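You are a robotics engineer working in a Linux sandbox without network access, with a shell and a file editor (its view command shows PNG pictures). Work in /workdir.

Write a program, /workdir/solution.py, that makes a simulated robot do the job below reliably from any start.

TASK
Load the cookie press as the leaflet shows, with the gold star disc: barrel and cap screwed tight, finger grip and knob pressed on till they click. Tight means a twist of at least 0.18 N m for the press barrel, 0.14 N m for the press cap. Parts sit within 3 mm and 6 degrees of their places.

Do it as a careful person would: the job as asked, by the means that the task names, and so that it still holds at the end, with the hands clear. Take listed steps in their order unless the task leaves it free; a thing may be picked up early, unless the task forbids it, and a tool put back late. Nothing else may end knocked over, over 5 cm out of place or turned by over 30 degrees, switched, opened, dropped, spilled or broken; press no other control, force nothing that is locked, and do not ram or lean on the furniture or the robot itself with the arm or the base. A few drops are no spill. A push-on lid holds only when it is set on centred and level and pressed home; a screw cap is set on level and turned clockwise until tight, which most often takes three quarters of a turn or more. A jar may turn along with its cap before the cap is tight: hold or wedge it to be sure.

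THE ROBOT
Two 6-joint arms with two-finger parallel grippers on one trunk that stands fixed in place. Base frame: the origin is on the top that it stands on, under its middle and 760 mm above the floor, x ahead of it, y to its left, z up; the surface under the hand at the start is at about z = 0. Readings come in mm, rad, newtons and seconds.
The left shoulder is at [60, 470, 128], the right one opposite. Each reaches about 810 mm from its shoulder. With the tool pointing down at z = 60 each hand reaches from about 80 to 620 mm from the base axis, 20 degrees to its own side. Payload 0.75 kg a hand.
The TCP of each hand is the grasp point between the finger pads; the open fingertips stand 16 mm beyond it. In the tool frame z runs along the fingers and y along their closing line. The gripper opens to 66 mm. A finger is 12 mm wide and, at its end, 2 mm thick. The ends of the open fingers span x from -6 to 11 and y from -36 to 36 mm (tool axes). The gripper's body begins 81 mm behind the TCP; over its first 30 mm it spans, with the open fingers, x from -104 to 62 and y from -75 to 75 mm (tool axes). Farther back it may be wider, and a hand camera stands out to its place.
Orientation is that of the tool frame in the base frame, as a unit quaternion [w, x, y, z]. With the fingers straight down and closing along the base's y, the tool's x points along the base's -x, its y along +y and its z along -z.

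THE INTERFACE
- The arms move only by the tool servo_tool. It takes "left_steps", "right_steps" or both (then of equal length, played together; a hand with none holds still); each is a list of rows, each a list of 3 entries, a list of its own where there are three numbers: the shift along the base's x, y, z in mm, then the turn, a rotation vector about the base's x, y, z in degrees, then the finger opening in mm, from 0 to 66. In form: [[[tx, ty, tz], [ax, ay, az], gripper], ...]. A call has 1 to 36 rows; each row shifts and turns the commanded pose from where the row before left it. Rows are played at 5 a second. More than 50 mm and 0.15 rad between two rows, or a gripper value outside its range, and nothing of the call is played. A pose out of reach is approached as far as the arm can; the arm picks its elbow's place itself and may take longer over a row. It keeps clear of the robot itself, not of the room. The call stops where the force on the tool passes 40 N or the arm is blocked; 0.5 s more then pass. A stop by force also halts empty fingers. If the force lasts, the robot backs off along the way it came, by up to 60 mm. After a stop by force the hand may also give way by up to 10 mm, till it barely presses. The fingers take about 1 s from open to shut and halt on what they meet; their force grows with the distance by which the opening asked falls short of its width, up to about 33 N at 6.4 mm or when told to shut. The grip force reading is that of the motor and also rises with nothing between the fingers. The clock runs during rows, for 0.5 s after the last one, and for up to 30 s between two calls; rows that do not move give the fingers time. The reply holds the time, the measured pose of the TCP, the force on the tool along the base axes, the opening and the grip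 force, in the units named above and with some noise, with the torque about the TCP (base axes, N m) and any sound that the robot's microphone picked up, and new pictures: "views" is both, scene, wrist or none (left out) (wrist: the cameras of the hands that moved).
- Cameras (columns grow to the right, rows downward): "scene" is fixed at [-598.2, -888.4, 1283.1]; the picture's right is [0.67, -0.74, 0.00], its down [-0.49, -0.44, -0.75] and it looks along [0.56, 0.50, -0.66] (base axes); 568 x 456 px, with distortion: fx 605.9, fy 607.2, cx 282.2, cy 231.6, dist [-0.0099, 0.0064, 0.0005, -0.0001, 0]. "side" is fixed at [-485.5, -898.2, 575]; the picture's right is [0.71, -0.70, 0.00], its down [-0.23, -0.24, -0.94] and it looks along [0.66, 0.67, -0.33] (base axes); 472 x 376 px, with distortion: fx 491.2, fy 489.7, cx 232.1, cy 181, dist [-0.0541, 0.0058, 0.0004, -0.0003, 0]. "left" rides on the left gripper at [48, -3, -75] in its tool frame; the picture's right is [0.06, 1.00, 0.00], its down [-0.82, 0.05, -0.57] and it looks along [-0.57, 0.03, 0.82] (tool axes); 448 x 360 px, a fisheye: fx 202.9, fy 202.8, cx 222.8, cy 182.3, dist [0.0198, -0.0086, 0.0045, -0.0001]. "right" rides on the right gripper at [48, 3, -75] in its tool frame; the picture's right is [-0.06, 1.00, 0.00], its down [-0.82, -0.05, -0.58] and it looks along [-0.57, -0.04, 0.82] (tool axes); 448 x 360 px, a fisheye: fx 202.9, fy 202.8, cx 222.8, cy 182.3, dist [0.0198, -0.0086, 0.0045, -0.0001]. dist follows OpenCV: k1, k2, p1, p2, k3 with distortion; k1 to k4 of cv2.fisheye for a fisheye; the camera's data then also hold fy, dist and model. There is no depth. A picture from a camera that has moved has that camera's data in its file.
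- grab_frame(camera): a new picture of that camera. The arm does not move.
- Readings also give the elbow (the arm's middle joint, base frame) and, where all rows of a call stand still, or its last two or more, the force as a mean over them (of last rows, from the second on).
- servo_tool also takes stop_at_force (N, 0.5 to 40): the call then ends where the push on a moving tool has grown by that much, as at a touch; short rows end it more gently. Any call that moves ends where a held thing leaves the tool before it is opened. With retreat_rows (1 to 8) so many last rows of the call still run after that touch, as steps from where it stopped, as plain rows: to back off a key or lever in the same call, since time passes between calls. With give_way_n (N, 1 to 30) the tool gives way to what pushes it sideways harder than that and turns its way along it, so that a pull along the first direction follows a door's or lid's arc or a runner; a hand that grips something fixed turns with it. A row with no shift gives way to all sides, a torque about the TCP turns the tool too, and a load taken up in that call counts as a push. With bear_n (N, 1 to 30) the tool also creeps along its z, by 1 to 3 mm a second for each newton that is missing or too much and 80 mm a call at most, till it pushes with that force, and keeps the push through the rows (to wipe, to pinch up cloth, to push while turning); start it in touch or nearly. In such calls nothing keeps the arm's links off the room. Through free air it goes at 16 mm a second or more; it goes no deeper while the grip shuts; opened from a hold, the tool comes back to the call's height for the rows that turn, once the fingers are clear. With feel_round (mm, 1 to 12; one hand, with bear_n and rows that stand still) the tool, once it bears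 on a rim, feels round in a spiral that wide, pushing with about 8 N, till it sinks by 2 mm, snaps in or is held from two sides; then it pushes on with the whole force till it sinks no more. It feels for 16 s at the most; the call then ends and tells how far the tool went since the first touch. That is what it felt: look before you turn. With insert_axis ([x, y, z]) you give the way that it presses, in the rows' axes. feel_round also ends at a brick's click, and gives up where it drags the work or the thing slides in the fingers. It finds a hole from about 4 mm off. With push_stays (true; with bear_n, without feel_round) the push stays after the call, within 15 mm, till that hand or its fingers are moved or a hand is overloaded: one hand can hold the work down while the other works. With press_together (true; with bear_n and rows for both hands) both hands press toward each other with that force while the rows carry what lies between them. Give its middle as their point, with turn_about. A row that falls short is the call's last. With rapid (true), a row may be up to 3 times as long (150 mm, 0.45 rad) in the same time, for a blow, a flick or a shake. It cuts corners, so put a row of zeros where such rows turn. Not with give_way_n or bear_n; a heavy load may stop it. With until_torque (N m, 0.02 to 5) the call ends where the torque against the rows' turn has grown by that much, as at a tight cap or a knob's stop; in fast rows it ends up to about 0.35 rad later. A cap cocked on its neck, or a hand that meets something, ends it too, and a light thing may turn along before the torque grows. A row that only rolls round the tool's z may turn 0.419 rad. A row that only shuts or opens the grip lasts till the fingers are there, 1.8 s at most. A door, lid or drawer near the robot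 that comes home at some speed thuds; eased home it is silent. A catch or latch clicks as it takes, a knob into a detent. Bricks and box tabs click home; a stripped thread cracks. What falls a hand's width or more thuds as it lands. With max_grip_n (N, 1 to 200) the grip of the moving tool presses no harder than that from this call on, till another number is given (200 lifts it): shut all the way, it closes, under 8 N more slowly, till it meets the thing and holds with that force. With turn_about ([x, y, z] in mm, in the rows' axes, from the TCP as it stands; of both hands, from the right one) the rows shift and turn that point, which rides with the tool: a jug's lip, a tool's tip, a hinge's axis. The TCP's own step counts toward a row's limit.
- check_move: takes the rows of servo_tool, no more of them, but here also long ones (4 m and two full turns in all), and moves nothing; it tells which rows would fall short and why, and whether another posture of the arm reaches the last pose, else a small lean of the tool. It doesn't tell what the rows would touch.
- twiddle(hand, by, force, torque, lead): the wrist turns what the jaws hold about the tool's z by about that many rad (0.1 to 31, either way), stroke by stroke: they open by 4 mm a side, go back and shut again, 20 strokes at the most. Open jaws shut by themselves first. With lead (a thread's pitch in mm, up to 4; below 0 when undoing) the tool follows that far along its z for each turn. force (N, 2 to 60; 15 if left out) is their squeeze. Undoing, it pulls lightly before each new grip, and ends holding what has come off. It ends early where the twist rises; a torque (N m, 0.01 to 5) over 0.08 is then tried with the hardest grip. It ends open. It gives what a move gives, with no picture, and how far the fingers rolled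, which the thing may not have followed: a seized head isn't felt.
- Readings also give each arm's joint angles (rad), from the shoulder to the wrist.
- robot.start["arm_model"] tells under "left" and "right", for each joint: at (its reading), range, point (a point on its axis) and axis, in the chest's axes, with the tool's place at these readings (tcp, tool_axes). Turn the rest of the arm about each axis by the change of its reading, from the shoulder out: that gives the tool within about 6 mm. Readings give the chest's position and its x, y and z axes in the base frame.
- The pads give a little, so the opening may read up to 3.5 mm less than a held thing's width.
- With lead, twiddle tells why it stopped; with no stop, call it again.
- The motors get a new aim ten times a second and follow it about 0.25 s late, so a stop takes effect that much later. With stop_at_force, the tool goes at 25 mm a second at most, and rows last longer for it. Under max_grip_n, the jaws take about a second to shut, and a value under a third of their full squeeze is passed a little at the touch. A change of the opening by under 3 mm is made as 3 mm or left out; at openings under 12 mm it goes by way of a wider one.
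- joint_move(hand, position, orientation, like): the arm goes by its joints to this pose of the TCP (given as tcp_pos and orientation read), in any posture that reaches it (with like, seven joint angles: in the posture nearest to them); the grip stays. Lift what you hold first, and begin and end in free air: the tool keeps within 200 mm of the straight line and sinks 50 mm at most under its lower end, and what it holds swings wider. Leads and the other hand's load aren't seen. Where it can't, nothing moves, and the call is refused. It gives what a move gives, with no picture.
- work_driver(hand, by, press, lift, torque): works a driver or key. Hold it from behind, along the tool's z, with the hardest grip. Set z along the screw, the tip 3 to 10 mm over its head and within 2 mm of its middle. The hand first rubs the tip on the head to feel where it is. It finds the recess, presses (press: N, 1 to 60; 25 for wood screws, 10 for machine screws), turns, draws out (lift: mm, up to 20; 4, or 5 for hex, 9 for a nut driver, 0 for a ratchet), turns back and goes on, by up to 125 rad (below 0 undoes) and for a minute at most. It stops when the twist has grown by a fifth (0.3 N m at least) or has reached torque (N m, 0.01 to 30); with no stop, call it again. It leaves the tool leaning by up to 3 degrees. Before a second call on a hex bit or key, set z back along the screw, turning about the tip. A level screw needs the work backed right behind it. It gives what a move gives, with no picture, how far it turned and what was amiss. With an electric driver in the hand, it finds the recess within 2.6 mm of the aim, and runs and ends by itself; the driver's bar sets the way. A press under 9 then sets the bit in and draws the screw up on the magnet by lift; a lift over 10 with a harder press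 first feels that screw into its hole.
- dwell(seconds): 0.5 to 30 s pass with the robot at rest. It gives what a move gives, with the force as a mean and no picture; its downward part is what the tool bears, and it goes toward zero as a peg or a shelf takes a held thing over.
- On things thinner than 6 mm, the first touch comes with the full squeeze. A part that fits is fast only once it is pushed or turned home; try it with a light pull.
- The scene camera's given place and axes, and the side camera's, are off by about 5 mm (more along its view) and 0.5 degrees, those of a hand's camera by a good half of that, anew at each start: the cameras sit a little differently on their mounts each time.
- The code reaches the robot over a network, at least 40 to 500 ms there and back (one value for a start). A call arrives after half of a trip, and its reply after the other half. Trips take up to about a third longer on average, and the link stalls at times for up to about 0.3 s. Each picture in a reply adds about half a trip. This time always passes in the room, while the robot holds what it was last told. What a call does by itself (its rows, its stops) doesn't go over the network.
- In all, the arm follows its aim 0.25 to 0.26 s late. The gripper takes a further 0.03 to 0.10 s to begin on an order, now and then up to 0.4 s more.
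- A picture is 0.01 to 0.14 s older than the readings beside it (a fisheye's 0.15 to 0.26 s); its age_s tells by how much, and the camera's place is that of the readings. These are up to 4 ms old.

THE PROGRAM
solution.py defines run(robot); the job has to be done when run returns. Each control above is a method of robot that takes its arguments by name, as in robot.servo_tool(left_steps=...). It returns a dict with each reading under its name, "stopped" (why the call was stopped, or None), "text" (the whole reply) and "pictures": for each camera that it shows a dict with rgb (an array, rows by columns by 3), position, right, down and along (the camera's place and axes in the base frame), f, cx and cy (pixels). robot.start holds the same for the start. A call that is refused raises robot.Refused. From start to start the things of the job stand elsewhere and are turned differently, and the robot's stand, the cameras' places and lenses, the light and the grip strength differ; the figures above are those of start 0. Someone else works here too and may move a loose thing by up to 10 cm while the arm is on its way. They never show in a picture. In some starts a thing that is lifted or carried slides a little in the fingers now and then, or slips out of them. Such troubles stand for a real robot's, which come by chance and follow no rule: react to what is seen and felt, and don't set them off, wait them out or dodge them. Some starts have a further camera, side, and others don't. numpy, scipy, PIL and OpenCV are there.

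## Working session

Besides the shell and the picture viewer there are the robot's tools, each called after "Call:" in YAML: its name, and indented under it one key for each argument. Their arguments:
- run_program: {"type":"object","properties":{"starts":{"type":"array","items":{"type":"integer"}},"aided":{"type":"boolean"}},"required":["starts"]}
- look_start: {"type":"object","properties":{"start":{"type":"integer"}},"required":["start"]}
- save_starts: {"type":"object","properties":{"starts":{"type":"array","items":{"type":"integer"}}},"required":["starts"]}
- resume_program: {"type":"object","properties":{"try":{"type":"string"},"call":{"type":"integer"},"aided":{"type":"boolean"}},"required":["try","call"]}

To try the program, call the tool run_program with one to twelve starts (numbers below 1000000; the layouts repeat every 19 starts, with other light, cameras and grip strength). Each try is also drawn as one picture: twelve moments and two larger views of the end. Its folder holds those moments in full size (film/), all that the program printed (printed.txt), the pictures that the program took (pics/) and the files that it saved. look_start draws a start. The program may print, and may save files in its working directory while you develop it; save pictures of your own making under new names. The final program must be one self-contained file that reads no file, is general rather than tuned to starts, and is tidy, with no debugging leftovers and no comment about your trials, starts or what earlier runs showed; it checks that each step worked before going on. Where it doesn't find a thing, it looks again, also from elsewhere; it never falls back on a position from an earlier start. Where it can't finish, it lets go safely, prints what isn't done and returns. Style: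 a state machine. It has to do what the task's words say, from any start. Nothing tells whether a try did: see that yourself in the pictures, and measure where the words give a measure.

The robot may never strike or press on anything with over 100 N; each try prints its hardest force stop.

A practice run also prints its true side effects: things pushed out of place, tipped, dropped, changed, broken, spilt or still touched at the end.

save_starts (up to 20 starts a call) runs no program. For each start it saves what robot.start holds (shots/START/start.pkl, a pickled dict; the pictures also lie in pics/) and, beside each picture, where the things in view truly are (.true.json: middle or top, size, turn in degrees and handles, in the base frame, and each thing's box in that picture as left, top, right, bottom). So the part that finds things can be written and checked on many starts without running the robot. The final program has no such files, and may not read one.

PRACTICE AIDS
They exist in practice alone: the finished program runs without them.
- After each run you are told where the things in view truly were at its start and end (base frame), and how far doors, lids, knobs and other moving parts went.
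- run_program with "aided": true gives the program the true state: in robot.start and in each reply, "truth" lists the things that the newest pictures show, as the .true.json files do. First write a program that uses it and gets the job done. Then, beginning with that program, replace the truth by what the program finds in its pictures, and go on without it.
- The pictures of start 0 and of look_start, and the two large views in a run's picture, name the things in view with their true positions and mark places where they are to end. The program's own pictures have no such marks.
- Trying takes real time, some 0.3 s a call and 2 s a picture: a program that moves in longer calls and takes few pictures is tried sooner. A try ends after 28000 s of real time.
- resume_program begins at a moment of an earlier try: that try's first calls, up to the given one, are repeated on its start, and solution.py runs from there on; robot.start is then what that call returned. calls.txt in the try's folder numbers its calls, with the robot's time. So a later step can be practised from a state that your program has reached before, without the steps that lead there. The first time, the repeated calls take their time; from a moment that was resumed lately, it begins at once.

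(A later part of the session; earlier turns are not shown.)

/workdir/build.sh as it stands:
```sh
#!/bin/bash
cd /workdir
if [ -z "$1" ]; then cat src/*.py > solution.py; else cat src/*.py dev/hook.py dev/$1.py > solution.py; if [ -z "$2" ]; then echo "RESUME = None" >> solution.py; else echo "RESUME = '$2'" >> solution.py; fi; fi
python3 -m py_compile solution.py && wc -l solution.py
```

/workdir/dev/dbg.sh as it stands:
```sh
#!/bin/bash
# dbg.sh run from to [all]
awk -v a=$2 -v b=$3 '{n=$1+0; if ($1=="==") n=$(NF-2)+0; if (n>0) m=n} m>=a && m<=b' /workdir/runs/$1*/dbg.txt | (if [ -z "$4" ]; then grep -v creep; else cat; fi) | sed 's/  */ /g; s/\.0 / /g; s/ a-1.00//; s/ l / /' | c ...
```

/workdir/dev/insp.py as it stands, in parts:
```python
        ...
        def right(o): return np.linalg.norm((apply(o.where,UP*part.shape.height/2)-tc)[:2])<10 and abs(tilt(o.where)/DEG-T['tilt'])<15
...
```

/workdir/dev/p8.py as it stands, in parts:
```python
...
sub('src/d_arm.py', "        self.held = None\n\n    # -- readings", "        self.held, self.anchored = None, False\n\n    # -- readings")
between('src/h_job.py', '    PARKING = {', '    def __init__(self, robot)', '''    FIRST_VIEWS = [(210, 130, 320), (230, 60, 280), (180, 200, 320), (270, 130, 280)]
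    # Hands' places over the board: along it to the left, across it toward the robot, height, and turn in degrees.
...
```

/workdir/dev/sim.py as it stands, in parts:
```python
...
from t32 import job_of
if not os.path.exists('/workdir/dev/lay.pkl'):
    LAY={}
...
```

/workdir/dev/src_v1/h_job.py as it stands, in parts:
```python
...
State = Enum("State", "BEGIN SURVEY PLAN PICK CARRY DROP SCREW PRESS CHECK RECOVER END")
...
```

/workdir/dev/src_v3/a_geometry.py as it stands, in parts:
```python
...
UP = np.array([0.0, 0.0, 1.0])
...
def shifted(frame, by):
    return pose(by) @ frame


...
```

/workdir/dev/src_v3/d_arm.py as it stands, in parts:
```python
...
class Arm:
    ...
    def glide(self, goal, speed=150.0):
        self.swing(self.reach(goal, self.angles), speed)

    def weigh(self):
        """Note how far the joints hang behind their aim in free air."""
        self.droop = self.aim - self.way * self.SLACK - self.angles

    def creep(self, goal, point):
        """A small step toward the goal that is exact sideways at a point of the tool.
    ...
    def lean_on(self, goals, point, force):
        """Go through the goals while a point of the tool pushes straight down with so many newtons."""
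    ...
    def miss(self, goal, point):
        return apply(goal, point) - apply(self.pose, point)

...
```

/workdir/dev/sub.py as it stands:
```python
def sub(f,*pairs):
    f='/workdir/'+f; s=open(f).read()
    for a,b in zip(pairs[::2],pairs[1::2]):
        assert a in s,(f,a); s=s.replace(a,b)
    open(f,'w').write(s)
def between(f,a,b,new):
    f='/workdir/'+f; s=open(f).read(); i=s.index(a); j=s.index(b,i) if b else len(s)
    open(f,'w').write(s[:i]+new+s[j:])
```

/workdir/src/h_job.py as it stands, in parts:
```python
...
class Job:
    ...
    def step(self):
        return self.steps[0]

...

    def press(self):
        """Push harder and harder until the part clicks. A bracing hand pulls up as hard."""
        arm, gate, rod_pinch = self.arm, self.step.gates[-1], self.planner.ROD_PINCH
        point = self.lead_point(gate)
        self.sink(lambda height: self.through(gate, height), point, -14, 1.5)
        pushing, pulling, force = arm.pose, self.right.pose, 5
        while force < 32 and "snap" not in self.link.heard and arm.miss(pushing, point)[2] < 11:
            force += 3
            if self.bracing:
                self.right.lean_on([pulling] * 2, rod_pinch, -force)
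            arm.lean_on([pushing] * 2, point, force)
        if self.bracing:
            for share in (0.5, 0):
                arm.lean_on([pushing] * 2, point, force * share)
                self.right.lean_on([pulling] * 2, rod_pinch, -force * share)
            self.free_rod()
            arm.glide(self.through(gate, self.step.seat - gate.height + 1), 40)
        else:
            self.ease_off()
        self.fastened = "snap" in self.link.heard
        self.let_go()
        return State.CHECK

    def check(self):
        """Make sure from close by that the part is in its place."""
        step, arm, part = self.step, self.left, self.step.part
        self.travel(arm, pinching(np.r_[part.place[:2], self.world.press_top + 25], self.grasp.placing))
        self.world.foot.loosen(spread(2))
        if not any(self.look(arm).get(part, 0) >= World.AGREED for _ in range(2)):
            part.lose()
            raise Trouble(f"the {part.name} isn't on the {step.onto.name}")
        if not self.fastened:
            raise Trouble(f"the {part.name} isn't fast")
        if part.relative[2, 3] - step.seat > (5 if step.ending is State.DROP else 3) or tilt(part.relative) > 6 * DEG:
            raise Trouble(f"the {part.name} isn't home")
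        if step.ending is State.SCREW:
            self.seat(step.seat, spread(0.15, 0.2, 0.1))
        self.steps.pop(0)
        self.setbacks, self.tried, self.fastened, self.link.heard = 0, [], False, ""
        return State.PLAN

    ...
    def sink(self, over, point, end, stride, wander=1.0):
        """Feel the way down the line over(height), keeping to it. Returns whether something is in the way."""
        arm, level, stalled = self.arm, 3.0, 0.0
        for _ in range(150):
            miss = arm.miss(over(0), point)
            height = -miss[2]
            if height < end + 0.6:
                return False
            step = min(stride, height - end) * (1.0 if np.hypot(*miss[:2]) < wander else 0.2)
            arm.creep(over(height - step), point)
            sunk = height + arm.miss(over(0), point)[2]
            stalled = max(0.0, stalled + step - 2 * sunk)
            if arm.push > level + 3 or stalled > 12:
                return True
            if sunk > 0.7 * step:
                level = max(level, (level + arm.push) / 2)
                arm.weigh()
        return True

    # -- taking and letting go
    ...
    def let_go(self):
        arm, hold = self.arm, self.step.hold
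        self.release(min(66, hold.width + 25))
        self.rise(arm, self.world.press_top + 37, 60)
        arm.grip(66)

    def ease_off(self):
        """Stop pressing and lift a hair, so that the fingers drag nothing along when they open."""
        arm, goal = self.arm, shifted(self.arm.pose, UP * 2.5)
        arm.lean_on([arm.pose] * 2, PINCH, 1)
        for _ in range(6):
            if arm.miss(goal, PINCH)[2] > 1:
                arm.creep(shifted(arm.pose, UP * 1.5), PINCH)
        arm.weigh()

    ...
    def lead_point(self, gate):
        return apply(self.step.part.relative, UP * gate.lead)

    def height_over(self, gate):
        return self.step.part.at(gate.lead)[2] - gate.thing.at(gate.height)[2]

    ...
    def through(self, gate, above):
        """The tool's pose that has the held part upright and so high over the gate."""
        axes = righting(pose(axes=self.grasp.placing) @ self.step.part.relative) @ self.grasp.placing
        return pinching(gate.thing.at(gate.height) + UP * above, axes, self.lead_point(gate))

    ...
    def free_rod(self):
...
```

```bash
cd /workdir; python3 - <<'E'
import sys; sys.path.insert(0,'/workdir/dev')
from sub import *
between('src/h_job.py','    def press(self):','    def check(self):','''    def press(self):
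        """Push harder and harder until the part clicks. A bracing hand pulls up as hard."""
        arm, gate, rod_pinch = self.arm, self.step.gates[-1], self.planner.ROD_PINCH
        point = self.lead_point(gate)

        def over(height):
            if self.bracing:                         # the rod leads; steering would set one hand against the other
                return shifted(arm.pose, UP * (height - self.height_over(gate)))
            return self.through(gate, height)

        self.sink(over, point, -14, 1.5)
        pushing, pulling, force = arm.pose, self.right.pose, 5
        while force < 32 and "snap" not in self.link.heard and arm.miss(pushing, point)[2] < 11:
            force += 3
            if self.bracing:
                self.right.lean_on([pulling] * 2, rod_pinch, -force)
            arm.lean_on([pushing] * 2, point, force)
        if self.bracing:
            for share in (0.5, 0):
                arm.lean_on([pushing] * 2, point, force * share)
                self.right.lean_on([pulling] * 2, rod_pinch, -force * share)
            self.free_rod()
            self.set_down(self.through(gate, self.step.seat - gate.height + 1), point)
        else:
            self.ease_off()
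        self.fastened = "snap" in self.link.heard
        self.let_go()
        return State.CHECK

''')
sub('src/h_job.py','''                level = max(level, (level + arm.push) / 2)
                arm.weigh()
''','''                level = max(level, (level + arm.push) / 2)
                if height > 0:
                    arm.weigh()
''',
'''    def ease_off(self):''','''    def set_down(self, goal, point):
        """Go to the goal, and make sure that the hand doesn't hold the press askew there."""
        self.arm.glide(goal, 40)
        for _ in range(5):
            if np.hypot(*self.arm.miss(goal, point)[:2]) > 3:
                self.arm.creep(goal, point)
                self.arm.weigh()

    def ease_off(self):''')
E
./build.sh e11; ls runs/025_start117/ck | sort -n | sed -n '38,46p' | tr '\n' ' '; dev/dbg.sh 025_start119 252 275 | cut -c1-190
```

```text
2126 solution.py
546_CHECK.pkl 548_PICK.pkl 548_PLAN.pkl 561_CARRY.pkl 572_FIT.pkl 604_PRESS.pkl 647_CHECK.pkl 650_RECOVER.pkl 653_SURVEY.pkl 255 look plunger [281.2 -98 12.0] t0 a0.90 
256 grip 0 200 force 30.6 F [2.9 -5.3 0.1] Tz -0.01 w 8.8 
257 look plunger [281.1 -98.2 11.9] t0.2 a0.86 barrel [221.6 43.3 26.1] t0.1 rel [24.9 -0 76.1 -19.6 0.0]
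258 glide [281 -96 120] [-0.4 0.7 2.2] yaw -72 lean 20 F [0.5 -1.8 -4.2] Tz -0.01 w 9.7 
259 look plunger [281.6 -99.1 39.5] t0.5 a0.85 barrel [221.6 43.3 26.1] t0.1 rel [24.9 -0.1 76.2 -19.5 0.1]
== CARRY plunger t 344 call 259 cpu 30
260 SAYS Setback: the left arm stopped in row 6 (left hand): the held thing left the tool; the commanded pose is now the measured one.
== RECOVER plunger t 347 call 260 cpu 31
261 grip 0 force 24.2 F [-0.5 0.2 -0.3] Tz 0.01 w 0 
262 grip 66 force 0 F [-1.2 2.8 -1.8] Tz 0.00 w 65.9 
263 grip 66 force 0 F [-2 1.9 -0.7] Tz 0.01 w 65.9 
== SURVEY plunger t 351 call 263 cpu 31
265 look 
267 look 
269 look 
271 look plunger [284.6 -105 12.0] t0 a0.75 
273 look 
== PLAN plunger t 370 call 273 cpu 38
== PICK plunger t 370 call 273 cpu 38
275 look plunger [283.1 -102.1 12.0] t0 a0.93 
```

```bash
cd /workdir; ./build.sh e11 025_start117/604_PRESS
```

```text
2126 solution.py
```

Call:
resume_program:
  try: "025_start117"
  call: 604

```text
start 117: the program ran to its end; ended at 842 s after 31 calls; force stops 0; side effects: none; picture: runs/026_start117/film.png
truly, at the start (base frame, mm): cookie press foot middle [188.0, 47.0, 26.0], turned -85.0 degrees; star disc middle [116.0, 141.0, 21.0], turned -85.0 degrees; dough log middle [222.0, 250.0, 51.0], turned -85.0 degrees; press plunger middle [278.0, -72.0, 66.0], turned -85.0 degrees; press barrel middle [259.0, 168.0, 70.0], turned -85.0 degrees; press cap middle [147.0, -67.0, 26.0], turned -85.0 degrees; finger grip middle [293.0, 55.0, 18.0], turned -85.0 degrees; plunger knob middle [244.0, -155.0, 28.0], turned -85.0 degrees; bottle stopper middle [308.0, 406.0, 305.0], turned 24.0 degrees; wire bail middle [308.0, 406.0, 299.0], turned to 0.0 degrees (shut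 0.0, open 115.0); orange half middle [350.0, -368.0, 28.0], turned 4.0 degrees; cup of rice middle [332.0, -540.0, 26.0], turned 4.0 degrees; orange half middle [292.0, -407.0, 28.0], turned 4.0 degrees; cream jug middle [498.0, -618.0, 73.0], turned -156.0 degrees; fruit plate middle [310.0, -371.0, 11.0], turned 4.0 degrees; orange half middle [287.0, -338.0, 28.0], turned 4.0 degrees
truly, at the end (base frame, mm): cookie press foot middle [185.0, 64.0, 26.0], turned 115.0 degrees; star disc middle [185.0, 65.0, 25.0], turned 64.0 degrees; dough log middle [186.0, 66.0, 65.0], turned 155.0 degrees; press plunger middle [185.0, 64.0, 158.0], turned 162.0 degrees; press barrel middle [185.0, 64.0, 83.0], turned -110.0 degrees; press cap middle [185.0, 64.0, 143.0], turned -54.0 degrees; finger grip middle [185.0, 64.0, 151.0], turned 101.0 degrees; plunger knob middle [185.0, 64.0, 216.0], turned -122.0 degrees; orange half middle [292.0, -407.0, 28.0], turned 4.0 degrees; orange half middle [287.0, -338.0, 28.0], turned 4.0 degrees; orange half middle [350.0, -368.0, 28.0], turned 4.0 degrees; fruit plate middle [310.0, -371.0, 11.0], turned 4.0 degrees; wire bail middle [308.0, 406.0, 299.0], turned to 0.0 degrees (shut 0.0, open 115.0); bottle stopper middle [308.0, 406.0, 305.0], turned 24.0 degrees; cup of rice middle [332.0, -540.0, 26.0], turned 4.0 degrees; clover disc middle [109.0, 231.0, 21.0], turned -85.0 degrees
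truly, parts that move: wire bail turns from 0 (shut) to 115 (open) degrees: 0 at the start, 0 to 0 on the way, 0 at the end
```

```bash
cd /workdir; dev/dbg.sh 026_start117 604 640 all | cut -c1-150
```

```text
== PRESS knob t 793 call 604 cpu 1
605 creep z 210.8 [0.2 0 -1.4] F [0.4 -1 1.8] Tz 0.00 w 34.3 
606 creep z 210.5 [0 -0.1 -1.1] F [-0.3 -2.7 2.8] Tz 0.00 w 34.3 
607 creep z 208.5 [-0.4 -0 0.4] F [-0.6 -1.3 2.6] Tz 0.02 w 34.3 
608 creep z 205.8 [0.3 -0.1 1.2] F [-0.3 -1.2 2.5] Tz 0.03 w 34.3 
609 creep z 205.4 [0.3 -0.1 -1.1] F [-1.3 -1.1 1.0] Tz 0.00 w 34.3 
610 creep z 204.2 [0 0.1 -0.3] F [-1.8 -0.9 3.4] Tz 0.03 w 34.3 
611 creep z 203.8 [-0.1 0.2 -1.1] F [-0.7 -0.1 4.7] Tz 0.01 w 34.3 
612 creep z 203.5 [0 0.4 -1.2] F [-0.1 -1.1 4.6] Tz -0.01 w 34.3 
613 creep z 202.8 [-0.5 0.4 -0.8] F [-0.7 -2.6 7.7] Tz 0.03 w 34.3 
614 r lean -8 q6 -1.87 z 177.3 [0 -0 -0.0] tilt 0 F [2.1 3.2 -11.0] Tz 0.08 w 8.4 
615 lean 8 q6 0.07 z 202.5 [1.4 -0.8 0.2] tilt 0.2 F [1.9 -6.9 12.5] Tz 0.00 w 34.3 
616 r lean -11 q6 -1.88 z 177.7 [1.2 -1 -0.5] tilt 0.2 F [1.4 6.6 -16.5] Tz -0.03 w 8.4 
617 lean 11 q6 0.05 z 202.5 [2.1 -1.7 0.2] tilt 0.5 F [-0.6 -3.9 15.0] Tz 0.02 w 34.3 
618 r lean -14 q6 -1.88 z 178.1 [0.6 -0.7 -0.9] tilt 0.3 F [1.2 5.9 -17.4] Tz -0.10 w 8.4 
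619 lean 14 q6 0.06 z 202.3 [1.8 -2.2 0.5] tilt 0.5 F [-0.9 -0.7 15.9] Tz -0.05 w 34.3 
620 r lean -17 q6 -1.88 z 178.2 [0.9 -0.7 -1.0] tilt 0.4 F [1.3 7.3 -22.1] Tz -0.17 w 8.8 
621 lean 17 q6 0.06 z 201.8 [2.9 -2.3 1.0] tilt 0.7 F [0.1 -2.4 18.8] Tz -0.02 w 34.3 {'heard': 'snap'} ['heard: snap']
622 lean 8 q6 0.06 z 204.6 [0.4 -2.8 -1.8] tilt 0.1 F [-0.3 0 9.8] Tz -0.03 w 34.3 
623 r lean -8 q6 -1.88 z 181.6 [-1.2 -1.6 -4.3] tilt 1 F [2.1 4.2 -5.3] Tz 0.15 w 8.8 
624 lean 0 q6 0.05 z 205.4 [-1.4 -2.5 -2.6] tilt 0.3 F [-0.2 -0.8 -1.8] Tz -0.04 w 34.3 
625 r lean 0 q6 -1.87 z 182.5 [-2.1 -1 -5.2] tilt 0.8 F [0.6 0.7 5.4] Tz 0.12 w 8.8 
626 r grip 40 force 0 F [1.3 1.7 0.9] Tz 0.15 w 39.8 
627 r glide [207 -20 188] [-0.6 -0.1 -4.9] yaw 111 lean 68 F [3.4 4.2 -1.3] Tz -0.16 w 39.8 
629 r grip 66 force 0 F [2.7 0.8 -1.6] Tz 0.00 w 65.8 
630 glide [174 63 237] [-2.1 -1.7 -1.9] yaw -72 lean 40 F [0.3 -0.1 2.0] Tz 0.03 w 34.3 
631 grip 60 force 0.1 F [0.1 0.8 -0.1] Tz 0.01 w 60.2 
632 glide [173 64 269] [1.4 -0.7 2.5] yaw -72 lean 40 F [0.5 -1.3 -2.6] Tz 0.01 w 60.2 
633 grip 66 force 0 F [0.7 -1.7 -2.2] Tz -0.02 w 66 
== CHECK knob t 837 call 633 cpu 2
634 look knob [176.3 56.5 201.0] t0.4 a0.86 plunger [175.9 56.1 103.9] t0.2 a0.82 
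== PLAN t 837 call 634 cpu 3
== FINISH t 837 call 634 cpu 3
```

View /workdir/runs/026_start117/film.png

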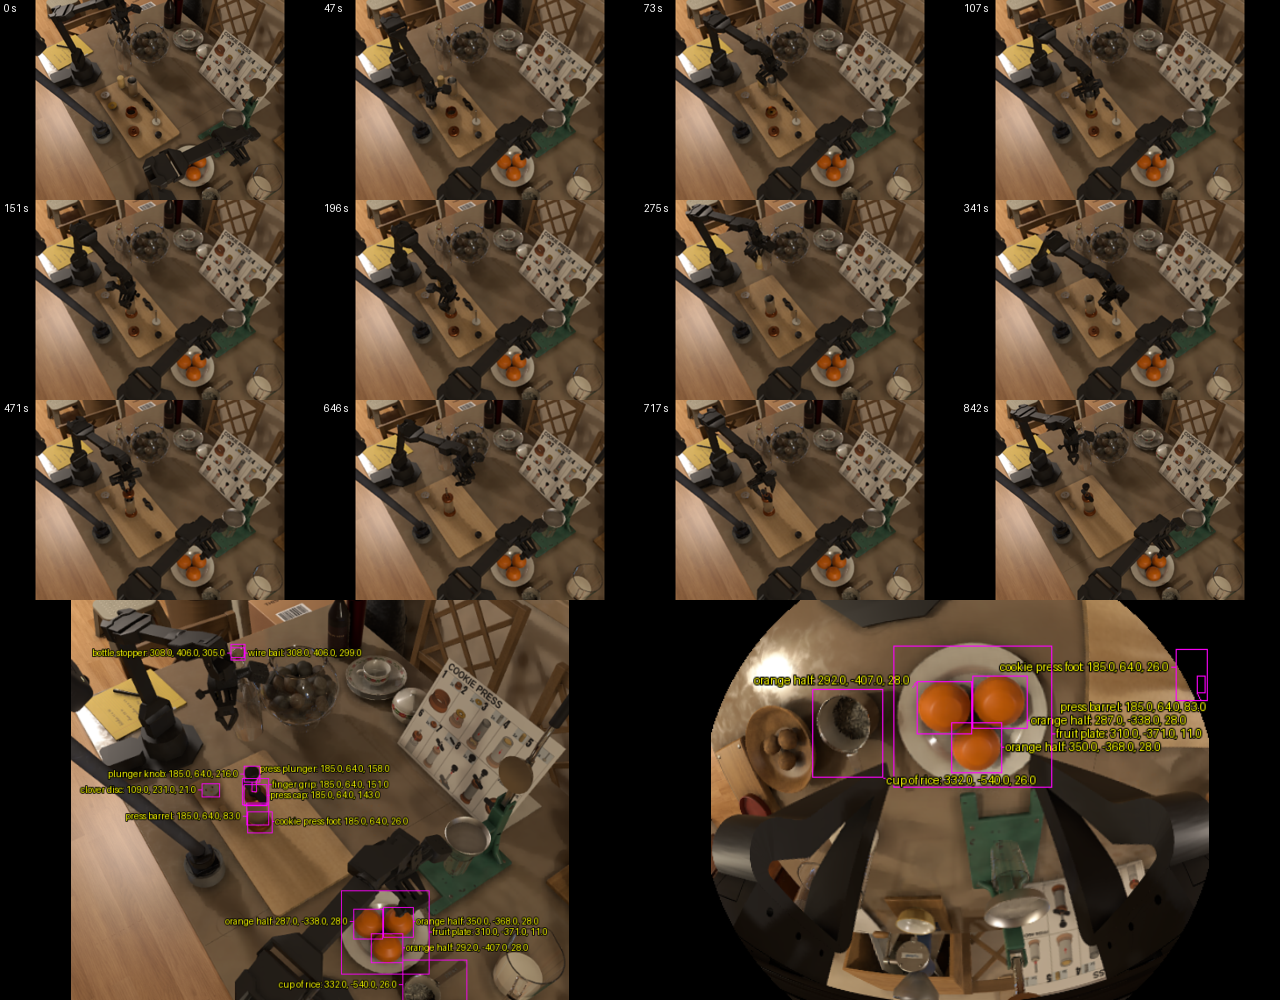

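```bash
cd /workdir; ./build.sh e11; rm -rf runs/01[0-8]_*/ov runs/01[0-8]_*/film
```

```text
2126 solution.py
```

Call:
run_program:
  starts: [126,127,128,129,130,131,132,133,134,135,136,137]

```text
start 126: the program ran to its end; ended at 888 s after 601 calls; force stops 0; side effects: none; picture: runs/027_start126/film.png
truly, at the start (base frame, mm): cookie press foot middle [200.0, 79.0, 26.0], turned -87.0 degrees; star disc middle [129.0, 175.0, 21.0], turned -87.0 degrees; dough log middle [238.0, 281.0, 51.0], turned -87.0 degrees; press plunger middle [287.0, -41.0, 66.0], turned -87.0 degrees; press barrel middle [273.0, 198.0, 70.0], turned -87.0 degrees; press cap middle [157.0, -34.0, 26.0], turned -87.0 degrees; finger grip middle [305.0, 85.0, 18.0], turned -87.0 degrees; plunger knob middle [252.0, -123.0, 28.0], turned -87.0 degrees; wire bail middle [349.0, 454.0, 299.0], turned to 0.0 degrees (shut 0.0, open 115.0); bottle stopper middle [349.0, 454.0, 305.0], turned 20.0 degrees; cream jug middle [458.0, -581.0, 73.0], turned -160.0 degrees; glass water bottle middle [349.0, 454.0, 153.0], turned 20.0 degrees; cup of rice middle [298.0, -490.0, 26.0], turned 0.0 degrees; orange half middle [330.0, -320.0, 28.0], turned 0.0 degrees; orange half middle [269.0, -355.0, 28.0], turned 0.0 degrees; beach stone middle [488.0, 461.0, 160.0], turned -151.0 degrees
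truly, at the end (base frame, mm): cookie press foot middle [198.0, 105.0, 26.0], turned -177.0 degrees; star disc middle [199.0, 104.0, 25.0], turned 133.0 degrees; dough log middle [198.0, 105.0, 65.0], turned -140.0 degrees; press plunger middle [197.0, 105.0, 158.0], turned -141.0 degrees; press barrel middle [198.0, 105.0, 83.0], turned -52.0 degrees; press cap middle [198.0, 105.0, 143.0], turned 11.0 degrees; finger grip middle [198.0, 105.0, 151.0], turned 108.0 degrees; plunger knob middle [197.0, 105.0, 216.0], turned -99.0 degrees; orange half middle [269.0, -355.0, 28.0], turned 0.0 degrees; cup of rice middle [298.0, -490.0, 26.0], turned 0.0 degrees; orange half middle [330.0, -320.0, 28.0], turned 0.0 degrees; fruit plate middle [289.0, -320.0, 11.0], turned 0.0 degrees; orange half middle [269.0, -285.0, 28.0], turned 0.0 degrees; bottle stopper middle [349.0, 454.0, 305.0], turned 20.0 degrees; wire bail middle [349.0, 454.0, 299.0], turned to 0.0 degrees (shut 0.0, open 115.0); clover disc middle [124.0, 264.0, 21.0], turned -87.0 degrees
truly, parts that move: wire bail turns from 0 (shut) to 115 (open) degrees: 0 at the start, 0 to 0 on the way, 0 at the end

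start 127: the program ran to its end; ended at 954 s after 600 calls; force stops 0; side effects: none; picture: runs/027_start127/film.png
truly, at the start (base frame, mm): cookie press foot middle [212.0, 99.0, 26.0], turned -84.0 degrees; star disc middle [137.0, 191.0, 21.0], turned -84.0 degrees; dough log middle [241.0, 303.0, 51.0], turned -84.0 degrees; press plunger middle [304.0, -18.0, 66.0], turned -84.0 degrees; press barrel middle [280.0, 221.0, 70.0], turned -84.0 degrees; press cap middle [173.0, -16.0, 26.0], turned -84.0 degrees; finger grip middle [316.0, 109.0, 18.0], turned -84.0 degrees; plunger knob middle [272.0, -101.0, 28.0], turned -84.0 degrees; wire bail middle [315.0, 466.0, 299.0], turned to 0.0 degrees (shut 0.0, open 115.0); bottle stopper middle [315.0, 466.0, 305.0], turned 27.0 degrees; beach stone middle [459.0, 446.0, 162.0], turned 53.0 degrees; beach stone middle [453.0, 491.0, 160.0], turned -144.0 degrees; beach stone middle [489.0, 403.0, 162.0], turned 116.0 degrees; beach stone middle [492.0, 433.0, 145.0], turned -99.0 degrees; glass water bottle middle [315.0, 466.0, 153.0], turned 27.0 degrees; beach stone middle [536.0, 403.0, 156.0], turned 79.0 degrees
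truly, at the end (base frame, mm): cookie press foot middle [204.0, 104.0, 26.0], turned -171.0 degrees; star disc middle [204.0, 104.0, 25.0], turned 150.0 degrees; dough log middle [206.0, 105.0, 65.0], turned -122.0 degrees; press plunger middle [204.0, 104.0, 158.0], turned -109.0 degrees; press barrel middle [204.0, 104.0, 83.0], turned -36.0 degrees; press cap middle [204.0, 104.0, 143.0], turned 41.0 degrees; finger grip middle [204.0, 104.0, 151.0], turned -58.0 degrees; plunger knob middle [204.0, 104.0, 216.0], turned -108.0 degrees; orange half middle [339.0, -347.0, 28.0], turned 7.0 degrees; cup of rice middle [386.0, -477.0, 26.0], turned 7.0 degrees; orange half middle [331.0, -277.0, 28.0], turned 7.0 degrees; fruit plate middle [355.0, -310.0, 11.0], turned 7.0 degrees; orange half middle [395.0, -305.0, 28.0], turned 7.0 degrees; clover disc middle [128.0, 281.0, 21.0], turned -84.0 degrees; glass water bottle middle [315.0, 466.0, 153.0], turned 27.0 degrees; walnut middle [360.0, -610.0, 23.0], turned -143.0 degrees
truly, parts that move: wire bail turns from 0 (shut) to 115 (open) degrees: 0 at the start, 0 to 0 on the way, 0 at the end

start 128: the program ran to its end; ended at 858 s after 613 calls; force stops 0; side effects: none; picture: runs/027_start128/film.png
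truly, at the start (base frame, mm): cookie press foot middle [179.0, 99.0, 26.0], turned -91.0 degrees; star disc middle [116.0, 200.0, 21.0], turned -91.0 degrees; dough log middle [233.0, 298.0, 51.0], turned -91.0 degrees; press plunger middle [257.0, -28.0, 66.0], turned -91.0 degrees; press barrel middle [262.0, 212.0, 70.0], turned -91.0 degrees; press cap middle [127.0, -10.0, 26.0], turned -91.0 degrees; finger grip middle [284.0, 97.0, 18.0], turned -91.0 degrees; plunger knob middle [215.0, -107.0, 28.0], turned -91.0 degrees; wire bail middle [330.0, 485.0, 299.0], turned to 0.0 degrees (shut 0.0, open 115.0); cream jug middle [444.0, -550.0, 73.0], turned -160.0 degrees; cup of rice middle [284.0, -460.0, 26.0], turned 0.0 degrees; walnut middle [278.0, -610.0, 23.0], turned 90.0 degrees; glass water bottle middle [330.0, 485.0, 153.0], turned 20.0 degrees; walnut middle [242.0, -589.0, 23.0], turned -150.0 degrees; orange half middle [315.0, -290.0, 28.0], turned 0.0 degrees; orange half middle [254.0, -325.0, 28.0], turned 0.0 degrees
truly, at the end (base frame, mm): cookie press foot middle [174.0, 117.0, 26.0], turned -137.0 degrees; star disc middle [174.0, 117.0, 25.0], turned -172.0 degrees; dough log middle [173.0, 119.0, 65.0], turned -112.0 degrees; press plunger middle [174.0, 116.0, 158.0], turned -114.0 degrees; press barrel middle [174.0, 117.0, 83.0], turned -3.0 degrees; press cap middle [174.0, 117.0, 143.0], turned 21.0 degrees; finger grip middle [174.0, 117.0, 151.0], turned 92.0 degrees; plunger knob middle [174.0, 116.0, 216.0], turned -103.0 degrees; cup of rice middle [284.0, -460.0, 26.0], turned 0.0 degrees; orange half middle [254.0, -325.0, 28.0], turned 0.0 degrees; orange half middle [315.0, -290.0, 28.0], turned 0.0 degrees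; fruit plate middle [274.0, -290.0, 11.0], turned 0.0 degrees; orange half middle [254.0, -255.0, 28.0], turned 0.0 degrees; walnut middle [242.0, -589.0, 23.0], turned -150.0 degrees; cream jug middle [444.0, -550.0, 73.0], turned -160.0 degrees; clover disc middle [118.0, 290.0, 21.0], turned -91.0 degrees
truly, parts that move: wire bail turns from 0 (shut) to 115 (open) degrees: 0 at the start, 0 to 0 on the way, 0 at the end

start 129: the program ran to its end; ended at 984 s after 592 calls; force stops 0; side effects: none; picture: runs/027_start129/film.png
truly, at the start (base frame, mm): cookie press foot middle [240.0, 93.0, 26.0], turned -99.0 degrees; star disc middle [192.0, 202.0, 21.0], turned -99.0 degrees; dough log middle [322.0, 282.0, 51.0], turned -99.0 degrees; press plunger middle [299.0, -43.0, 66.0], turned -99.0 degrees; press barrel middle [338.0, 194.0, 70.0], turned -99.0 degrees; press cap middle [173.0, -8.0, 26.0], turned -99.0 degrees; finger grip middle [344.0, 76.0, 18.0], turned -99.0 degrees; plunger knob middle [247.0, -116.0, 28.0], turned -99.0 degrees; cream jug middle [416.0, -583.0, 73.0], turned -168.0 degrees; cup of rice middle [269.0, -472.0, 26.0], turned -8.0 degrees; glass water bottle middle [440.0, 458.0, 153.0], turned 12.0 degrees; orange half middle [322.0, -308.0, 28.0], turned -8.0 degrees; orange half middle [257.0, -334.0, 28.0], turned -8.0 degrees; juice glass middle [547.0, -298.0, 54.0], turned -98.0 degrees; clover disc middle [206.0, 291.0, 21.0], turned -99.0 degrees; walnut middle [243.0, -620.0, 23.0], turned 82.0 degrees
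truly, at the end (base frame, mm): cookie press foot middle [234.0, 105.0, 26.0], turned -165.0 degrees; star disc middle [233.0, 105.0, 25.0], turned 169.0 degrees; dough log middle [234.0, 106.0, 65.0], turned -119.0 degrees; press plunger middle [233.0, 106.0, 158.0], turned -120.0 degrees; press barrel middle [234.0, 105.0, 83.0], turned -18.0 degrees; press cap middle [234.0, 105.0, 143.0], turned 43.0 degrees; finger grip middle [234.0, 105.0, 151.0], turned 105.0 degrees; plunger knob middle [233.0, 106.0, 216.0], turned -100.0 degrees; cup of rice middle [269.0, -472.0, 26.0], turned -8.0 degrees; orange half middle [257.0, -334.0, 28.0], turned -8.0 degrees; orange half middle [322.0, -308.0, 28.0], turned -8.0 degrees; fruit plate middle [282.0, -302.0, 11.0], turned -8.0 degrees; orange half middle [266.0, -265.0, 28.0], turned -7.0 degrees; bottle stopper middle [440.0, 458.0, 305.0], turned 12.0 degrees; wire bail middle [440.0, 458.0, 299.0], turned to 0.0 degrees (shut 0.0, open 115.0); clover disc middle [207.0, 291.0, 21.0], turned -99.0 degrees
truly, parts that move: wire bail turns from 0 (shut) to 115 (open) degrees: 0 at the start, 0 to 0 on the way, 0 at the end

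start 130: the program ran to its end; ended at 756 s after 585 calls; force stops 0; side effects: none; picture: runs/027_start130/film.png
truly, at the start (base frame, mm): cookie press foot middle [250.0, 108.0, 26.0], turned -96.0 degrees; star disc middle [197.0, 215.0, 21.0], turned -96.0 degrees; dough log middle [322.0, 301.0, 51.0], turned -96.0 degrees; press plunger middle [316.0, -25.0, 66.0], turned -96.0 degrees; press barrel middle [343.0, 214.0, 70.0], turned -96.0 degrees; press cap middle [188.0, 4.0, 26.0], turned -96.0 degrees; finger grip middle [355.0, 97.0, 18.0], turned -96.0 degrees; plunger knob middle [267.0, -100.0, 28.0], turned -96.0 degrees; bottle stopper middle [435.0, 455.0, 305.0], turned 14.0 degrees; wire bail middle [435.0, 455.0, 299.0], turned to 0.0 degrees (shut 0.0, open 115.0); cream jug middle [435.0, -587.0, 73.0], turned -166.0 degrees; cup of rice middle [286.0, -479.0, 26.0], turned -6.0 degrees; glass water bottle middle [435.0, 455.0, 153.0], turned 14.0 degrees; orange half middle [335.0, -314.0, 28.0], turned -6.0 degrees; orange half middle [270.0, -342.0, 28.0], turned -6.0 degrees; fruit plate middle [294.0, -309.0, 11.0], turned -6.0 degrees
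truly, at the end (base frame, mm): cookie press foot middle [241.0, 118.0, 26.0], turned -155.0 degrees; star disc middle [241.0, 119.0, 25.0], turned -179.0 degrees; dough log middle [239.0, 120.0, 65.0], turned -105.0 degrees; press plunger middle [241.0, 118.0, 158.0], turned -102.0 degrees; press barrel middle [241.0, 118.0, 83.0], turned -6.0 degrees; press cap middle [241.0, 118.0, 143.0], turned 50.0 degrees; finger grip middle [241.0, 118.0, 151.0], turned 105.0 degrees; plunger knob middle [241.0, 118.0, 216.0], turned -97.0 degrees; orange half middle [270.0, -342.0, 28.0], turned -6.0 degrees; cup of rice middle [286.0, -479.0, 26.0], turned -6.0 degrees; orange half middle [335.0, -314.0, 28.0], turned -6.0 degrees; bottle stopper middle [435.0, 455.0, 305.0], turned 14.0 degrees; wire bail middle [435.0, 455.0, 299.0], turned to 0.0 degrees (shut 0.0, open 115.0); fruit plate middle [294.0, -309.0, 11.0], turned -6.0 degrees; orange half middle [278.0, -272.0, 28.0], turned -6.0 degrees; clover disc middle [207.0, 304.0, 21.0], turned -96.0 degrees
truly, parts that move: wire bail turns from 0 (shut) to 115 (open) degrees: 0 at the start, 0 to 0 on the way, 0 at the end

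start 131: the program ran to its end; ended at 906 s after 662 calls; force stops 0; side effects: none; picture: runs/027_start131/film.png
truly, at the start (base frame, mm): cookie press foot middle [190.0, 40.0, 26.0], turned -80.0 degrees; star disc middle [109.0, 127.0, 21.0], turned -80.0 degrees; dough log middle [205.0, 245.0, 51.0], turned -80.0 degrees; press plunger middle [290.0, -70.0, 66.0], turned -80.0 degrees; press barrel middle [249.0, 167.0, 70.0], turned -80.0 degrees; press cap middle [160.0, -77.0, 26.0], turned -80.0 degrees; finger grip middle [293.0, 58.0, 18.0], turned -80.0 degrees; plunger knob middle [265.0, -155.0, 28.0], turned -80.0 degrees; bottle stopper middle [278.0, 418.0, 305.0], turned 31.0 degrees; wire bail middle [278.0, 418.0, 299.0], turned to 0.0 degrees (shut 0.0, open 115.0); cup of rice middle [407.0, -519.0, 26.0], turned 11.0 degrees; orange half middle [353.0, -392.0, 28.0], turned 11.0 degrees; orange half middle [406.0, -346.0, 28.0], turned 11.0 degrees; fruit plate middle [366.0, -354.0, 11.0], turned 11.0 degrees; orange half middle [340.0, -323.0, 28.0], turned 11.0 degrees; walnut middle [390.0, -654.0, 23.0], turned -139.0 degrees
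truly, at the end (base frame, mm): cookie press foot middle [195.0, 57.0, 26.0], turned -123.0 degrees; star disc middle [195.0, 56.0, 25.0], turned -171.0 degrees; dough log middle [195.0, 58.0, 65.0], turned -101.0 degrees; press plunger middle [195.0, 57.0, 158.0], turned -100.0 degrees; press barrel middle [195.0, 57.0, 83.0], turned 12.0 degrees; press cap middle [195.0, 57.0, 143.0], turned -96.0 degrees; finger grip middle [195.0, 57.0, 151.0], turned -73.0 degrees; plunger knob middle [195.0, 57.0, 216.0], turned -116.0 degrees; orange half middle [353.0, -392.0, 28.0], turned 11.0 degrees; orange half middle [340.0, -323.0, 28.0], turned 11.0 degrees; fruit plate middle [366.0, -354.0, 11.0], turned 11.0 degrees; orange half middle [406.0, -346.0, 28.0], turned 11.0 degrees; cup of rice middle [407.0, -519.0, 26.0], turned 11.0 degrees; clover disc middle [93.0, 215.0, 21.0], turned -80.0 degrees; glass water bottle middle [278.0, 418.0, 153.0], turned 31.0 degrees; baking board middle [210.0, 43.0, 10.0], turned -80.0 degrees
truly, parts that move: wire bail turns from 0 (shut) to 115 (open) degrees: 0 at the start, 0 to 0 on the way, 0 at the end
174 Setback: the dough isn't where it was.

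start 132: the program ran to its end; ended at 1163 s after 619 calls; force stops 1, the hardest at 64 N; side effects: none; picture: runs/027_start132/film.png
truly, at the start (base frame, mm): cookie press foot middle [198.0, 115.0, 26.0], turned -87.0 degrees; star disc middle [128.0, 212.0, 21.0], turned -87.0 degrees; dough log middle [238.0, 318.0, 51.0], turned -87.0 degrees; press plunger middle [284.0, -6.0, 66.0], turned -87.0 degrees; press barrel middle [272.0, 234.0, 70.0], turned -87.0 degrees; press cap middle [153.0, 3.0, 26.0], turned -87.0 degrees; finger grip middle [303.0, 121.0, 18.0], turned -87.0 degrees; plunger knob middle [248.0, -87.0, 28.0], turned -87.0 degrees; bottle stopper middle [321.0, 475.0, 305.0], turned 24.0 degrees; wire bail middle [321.0, 475.0, 299.0], turned to 0.0 degrees (shut 0.0, open 115.0); cream jug middle [502.0, -551.0, 73.0], turned -156.0 degrees; cup of rice middle [337.0, -471.0, 26.0], turned 4.0 degrees; walnut middle [341.0, -621.0, 23.0], turned 94.0 degrees; walnut middle [303.0, -603.0, 23.0], turned -146.0 degrees; orange half middle [298.0, -338.0, 28.0], turned 4.0 degrees; orange half middle [357.0, -300.0, 28.0], turned 4.0 degrees
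truly, at the end (base frame, mm): cookie press foot middle [197.0, 117.0, 26.0], turned -128.0 degrees; star disc middle [198.0, 118.0, 25.0], turned -178.0 degrees; dough log middle [196.0, 117.0, 65.0], turned -112.0 degrees; press plunger middle [197.0, 117.0, 158.0], turned -99.0 degrees; press barrel middle [197.0, 117.0, 83.0], turned 4.0 degrees; press cap middle [313.0, 314.0, 30.0], turned -76.0 degrees; finger grip middle [303.0, 120.0, 18.0], turned -87.0 degrees; plunger knob middle [248.0, -87.0, 28.0], turned -87.0 degrees; orange half middle [298.0, -338.0, 28.0], turned 4.0 degrees; cup of rice middle [337.0, -471.0, 26.0], turned 4.0 degrees; bottle stopper middle [321.0, 475.0, 305.0], turned 24.0 degrees; wire bail middle [321.0, 475.0, 299.0], turned to 0.0 degrees (shut 0.0, open 115.0); fruit plate middle [316.0, -302.0, 11.0], turned 4.0 degrees; orange half middle [357.0, -300.0, 28.0], turned 4.0 degrees; orange half middle [294.0, -269.0, 28.0], turned 4.0 degrees; clover disc middle [124.0, 302.0, 21.0], turned -87.0 degrees
truly, parts that move: wire bail turns from 0 (shut) to 115 (open) degrees: 0 at the start, 0 to 0 on the way, 0 at the end
301 Setback: the left arm stopped in row 10 (left hand): the held thing left the tool; the commanded pose is now the measured one.
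334 Setback: the right arm stopped in row 5 (right hand): the held thing left the tool; the commanded pose is now the measured one.
524 Setback: the left arm stopped in row 5 (left hand): the held thing left the tool; the commanded pose is now the measured one.
552 Setback: the left arm stopped in row 5 (left hand): the held thing left the tool; the commanded pose is now the measured one.
615 Setback: the left arm stopped in row 16 (left hand): the force on the tool passed its limit at 64 N (the readings are from after the stop); the commanded pose is now the measured one.
619 Not done: the cap isn't fitted.
619 Not done: the finger grip isn't fitted.
619 Not done: the knob isn't fitted.

start 133: the program ran to its end; ended at 948 s after 617 calls; force stops 0; side effects: none; picture: runs/027_start133/film.png
truly, at the start (base frame, mm): cookie press foot middle [212.0, 17.0, 26.0], turned -97.0 degrees; star disc middle [161.0, 125.0, 21.0], turned -97.0 degrees; dough log middle [288.0, 209.0, 51.0], turned -97.0 degrees; press plunger middle [276.0, -117.0, 66.0], turned -97.0 degrees; press barrel middle [307.0, 121.0, 70.0], turned -97.0 degrees; press cap middle [149.0, -85.0, 26.0], turned -97.0 degrees; finger grip middle [317.0, 4.0, 18.0], turned -97.0 degrees; plunger knob middle [226.0, -191.0, 28.0], turned -97.0 degrees; bottle stopper middle [402.0, 380.0, 305.0], turned 15.0 degrees; beach stone middle [478.0, 296.0, 143.0], turned -45.0 degrees; glass water bottle middle [402.0, 380.0, 153.0], turned 15.0 degrees; beach stone middle [496.0, 273.0, 111.0], turned 68.0 degrees; beach stone middle [480.0, 329.0, 113.0], turned -95.0 degrees; beach stone middle [521.0, 271.0, 145.0], turned 154.0 degrees; beach stone middle [483.0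, 362.0, 144.0], turned 88.0 degrees; beach stone middle [511.0, 351.0, 163.0], turned -174.0 degrees
truly, at the end (base frame, mm): cookie press foot middle [214.0, 40.0, 26.0], turned 111.0 degrees; star disc middle [215.0, 40.0, 25.0], turned 74.0 degrees; dough log middle [213.0, 41.0, 65.0], turned 140.0 degrees; press plunger middle [214.0, 39.0, 158.0], turned 154.0 degrees; press barrel middle [214.0, 40.0, 83.0], turned -114.0 degrees; press cap middle [214.0, 40.0, 143.0], turned -179.0 degrees; finger grip middle [214.0, 40.0, 151.0], turned 94.0 degrees; plunger knob middle [214.0, 39.0, 216.0], turned -110.0 degrees; orange half middle [253.0, -419.0, 28.0], turned -5.0 degrees; orange half middle [317.0, -390.0, 28.0], turned -5.0 degrees; orange half middle [260.0, -350.0, 28.0], turned -5.0 degrees; fruit plate middle [276.0, -386.0, 11.0], turned -5.0 degrees; bottle stopper middle [402.0, 380.0, 305.0], turned 15.0 degrees; cup of rice middle [271.0, -557.0, 26.0], turned -5.0 degrees; clover disc middle [173.0, 214.0, 21.0], turned -97.0 degrees; beach stone middle [478.0, 296.0, 143.0], turned -45.0 degrees

start 134: the program ran to its end; ended at 804 s after 621 calls; force stops 0; side effects: none; picture: runs/027_start134/film.png
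truly, at the start (base frame, mm): cookie press foot middle [211.0, 62.0, 26.0], turned -80.0 degrees; star disc middle [130.0, 149.0, 21.0], turned -80.0 degrees; dough log middle [227.0, 267.0, 51.0], turned -80.0 degrees; press plunger middle [310.0, -48.0, 66.0], turned -80.0 degrees; press barrel middle [270.0, 188.0, 70.0], turned -80.0 degrees; press cap middle [180.0, -55.0, 26.0], turned -80.0 degrees; finger grip middle [314.0, 79.0, 18.0], turned -80.0 degrees; plunger knob middle [284.0, -134.0, 28.0], turned -80.0 degrees; wire bail middle [307.0, 450.0, 299.0], turned to 0.0 degrees (shut 0.0, open 115.0); bottle stopper middle [307.0, 450.0, 305.0], turned 28.0 degrees; glass water bottle middle [307.0, 450.0, 153.0], turned 28.0 degrees; cup of rice middle [400.0, -491.0, 26.0], turned 8.0 degrees; orange half middle [350.0, -362.0, 28.0], turned 8.0 degrees; cream jug middle [571.0, -557.0, 73.0], turned -152.0 degrees; orange half middle [405.0, -319.0, 28.0], turned 8.0 degrees; walnut middle [377.0, -625.0, 23.0], turned -142.0 degrees
truly, at the end (base frame, mm): cookie press foot middle [209.0, 75.0, 26.0], turned -128.0 degrees; star disc middle [211.0, 76.0, 25.0], turned -169.0 degrees; dough log middle [209.0, 75.0, 65.0], turned -108.0 degrees; press plunger middle [209.0, 75.0, 158.0], turned -100.0 degrees; press barrel middle [209.0, 75.0, 83.0], turned -6.0 degrees; press cap middle [209.0, 75.0, 143.0], turned 41.0 degrees; finger grip middle [209.0, 75.0, 151.0], turned -57.0 degrees; plunger knob middle [209.0, 75.0, 216.0], turned -117.0 degrees; orange half middle [350.0, -362.0, 28.0], turned 8.0 degrees; orange half middle [340.0, -293.0, 28.0], turned 9.0 degrees; cup of rice middle [400.0, -491.0, 26.0], turned 8.0 degrees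; bottle stopper middle [307.0, 450.0, 305.0], turned 28.0 degrees; fruit plate middle [365.0, -325.0, 11.0], turned 8.0 degrees; orange half middle [405.0, -319.0, 28.0], turned 8.0 degrees; clover disc middle [115.0, 238.0, 21.0], turned -80.0 degrees; glass water bottle middle [307.0, 450.0, 153.0], turned 28.0 degrees
truly, parts that move: wire bail turns from 0 (shut) to 115 (open) degrees: 0 at the start, 0 to 0 on the way, 0 at the end

start 135: the simulator could not run this start; take another

start 136: the program ran to its end; ended at 887 s after 587 calls; force stops 0; side effects: none; picture: runs/027_start136/film.png
truly, at the start (base frame, mm): cookie press foot middle [188.0, 47.0, 26.0], turned -85.0 degrees; star disc middle [116.0, 141.0, 21.0], turned -85.0 degrees; dough log middle [222.0, 250.0, 51.0], turned -85.0 degrees; press plunger middle [278.0, -72.0, 66.0], turned -85.0 degrees; press barrel middle [259.0, 168.0, 70.0], turned -85.0 degrees; press cap middle [147.0, -67.0, 26.0], turned -85.0 degrees; finger grip middle [293.0, 55.0, 18.0], turned -85.0 degrees; plunger knob middle [244.0, -155.0, 28.0], turned -85.0 degrees; bottle stopper middle [308.0, 406.0, 305.0], turned 24.0 degrees; wire bail middle [308.0, 406.0, 299.0], turned to 0.0 degrees (shut 0.0, open 115.0); orange half middle [350.0, -368.0, 28.0], turned 4.0 degrees; cup of rice middle [332.0, -540.0, 26.0], turned 4.0 degrees; orange half middle [292.0, -407.0, 28.0], turned 4.0 degrees; cream jug middle [498.0, -618.0, 73.0], turned -156.0 degrees; fruit plate middle [310.0, -371.0, 11.0], turned 4.0 degrees; orange half middle [287.0, -338.0, 28.0], turned 4.0 degrees
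truly, at the end (base frame, mm): cookie press foot middle [179.0, 52.0, 26.0], turned -129.0 degrees; star disc middle [179.0, 51.0, 25.0], turned -179.0 degrees; dough log middle [178.0, 53.0, 65.0], turned -99.0 degrees; press plunger middle [180.0, 52.0, 158.0], turned -95.0 degrees; press barrel middle [179.0, 52.0, 83.0], turned 6.0 degrees; press cap middle [179.0, 52.0, 143.0], turned 55.0 degrees; finger grip middle [179.0, 52.0, 151.0], turned -69.0 degrees; plunger knob middle [180.0, 52.0, 216.0], turned -48.0 degrees; orange half middle [292.0, -407.0, 28.0], turned 4.0 degrees; orange half middle [287.0, -338.0, 28.0], turned 4.0 degrees; orange half middle [350.0, -368.0, 28.0], turned 4.0 degrees; fruit plate middle [310.0, -371.0, 11.0], turned 4.0 degrees; wire bail middle [308.0, 406.0, 299.0], turned to 0.0 degrees (shut 0.0, open 115.0); bottle stopper middle [308.0, 406.0, 305.0], turned 24.0 degrees; cup of rice middle [332.0, -540.0, 26.0], turned 4.0 degrees; clover disc middle [109.0, 231.0, 21.0], turned -85.0 degrees
truly, parts that move: wire bail turns from 0 (shut) to 115 (open) degrees: 0 at the start, 0 to 0 on the way, 0 at the end

start 137: the program ran to its end; ended at 972 s after 606 calls; force stops 0; side effects: none; picture: runs/027_start137/film.png
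truly, at the start (base frame, mm): cookie press foot middle [202.0, 104.0, 26.0], turned -89.0 degrees; star disc middle [136.0, 203.0, 21.0], turned -89.0 degrees; dough log middle [250.0, 305.0, 51.0], turned -89.0 degrees; press plunger middle [283.0, -20.0, 66.0], turned -89.0 degrees; press barrel middle [281.0, 220.0, 70.0], turned -89.0 degrees; press cap middle [153.0, -7.0, 26.0], turned -89.0 degrees; finger grip middle [307.0, 105.0, 18.0], turned -89.0 degrees; plunger knob middle [244.0, -101.0, 28.0], turned -89.0 degrees; bottle stopper middle [345.0, 463.0, 305.0], turned 21.0 degrees; wire bail middle [345.0, 463.0, 299.0], turned to 0.1 degrees (shut 0.0, open 115.0); cream jug middle [473.0, -570.0, 73.0], turned -159.0 degrees; cup of rice middle [312.0, -482.0, 26.0], turned 1.0 degrees; beach stone middle [486.0, 427.0, 162.0], turned 46.0 degrees; beach stone middle [485.0, 473.0, 160.0], turned -150.0 degrees; glass water bottle middle [345.0, 463.0, 153.0], turned 21.0 degrees; beach stone middle [512.0, 381.0, 162.0], turned 110.0 degrees
truly, at the end (base frame, mm): cookie press foot middle [199.0, 114.0, 26.0], turned -158.0 degrees; star disc middle [200.0, 113.0, 25.0], turned 151.0 degrees; dough log middle [198.0, 114.0, 65.0], turned -106.0 degrees; press plunger middle [199.0, 114.0, 158.0], turned -102.0 degrees; press barrel middle [199.0, 114.0, 83.0], turned -23.0 degrees; press cap middle [199.0, 114.0, 143.0], turned 41.0 degrees; finger grip middle [199.0, 114.0, 151.0], turned 105.0 degrees; plunger knob middle [199.0, 114.0, 216.0], turned -89.0 degrees; orange half middle [280.0, -347.0, 28.0], turned 1.0 degrees; cup of rice middle [312.0, -482.0, 26.0], turned 1.0 degrees; bottle stopper middle [345.0, 463.0, 305.0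], turned 21.0 degrees; wire bail middle [345.0, 463.0, 299.0], turned to 0.1 degrees (shut 0.0, open 115.0); orange half middle [341.0, -312.0, 28.0], turned 1.0 degrees; fruit plate middle [300.0, -312.0, 11.0], turned 1.0 degrees; orange half middle [280.0, -277.0, 28.0], turned 1.0 degrees; clover disc middle [135.0, 293.0, 21.0], turned -89.0 degrees
truly, parts that move: wire bail turns from 0 (shut) to 115 (open) degrees: 0.1 at the start, 0.1 to 0.1 on the way, 0.1 at the end
```

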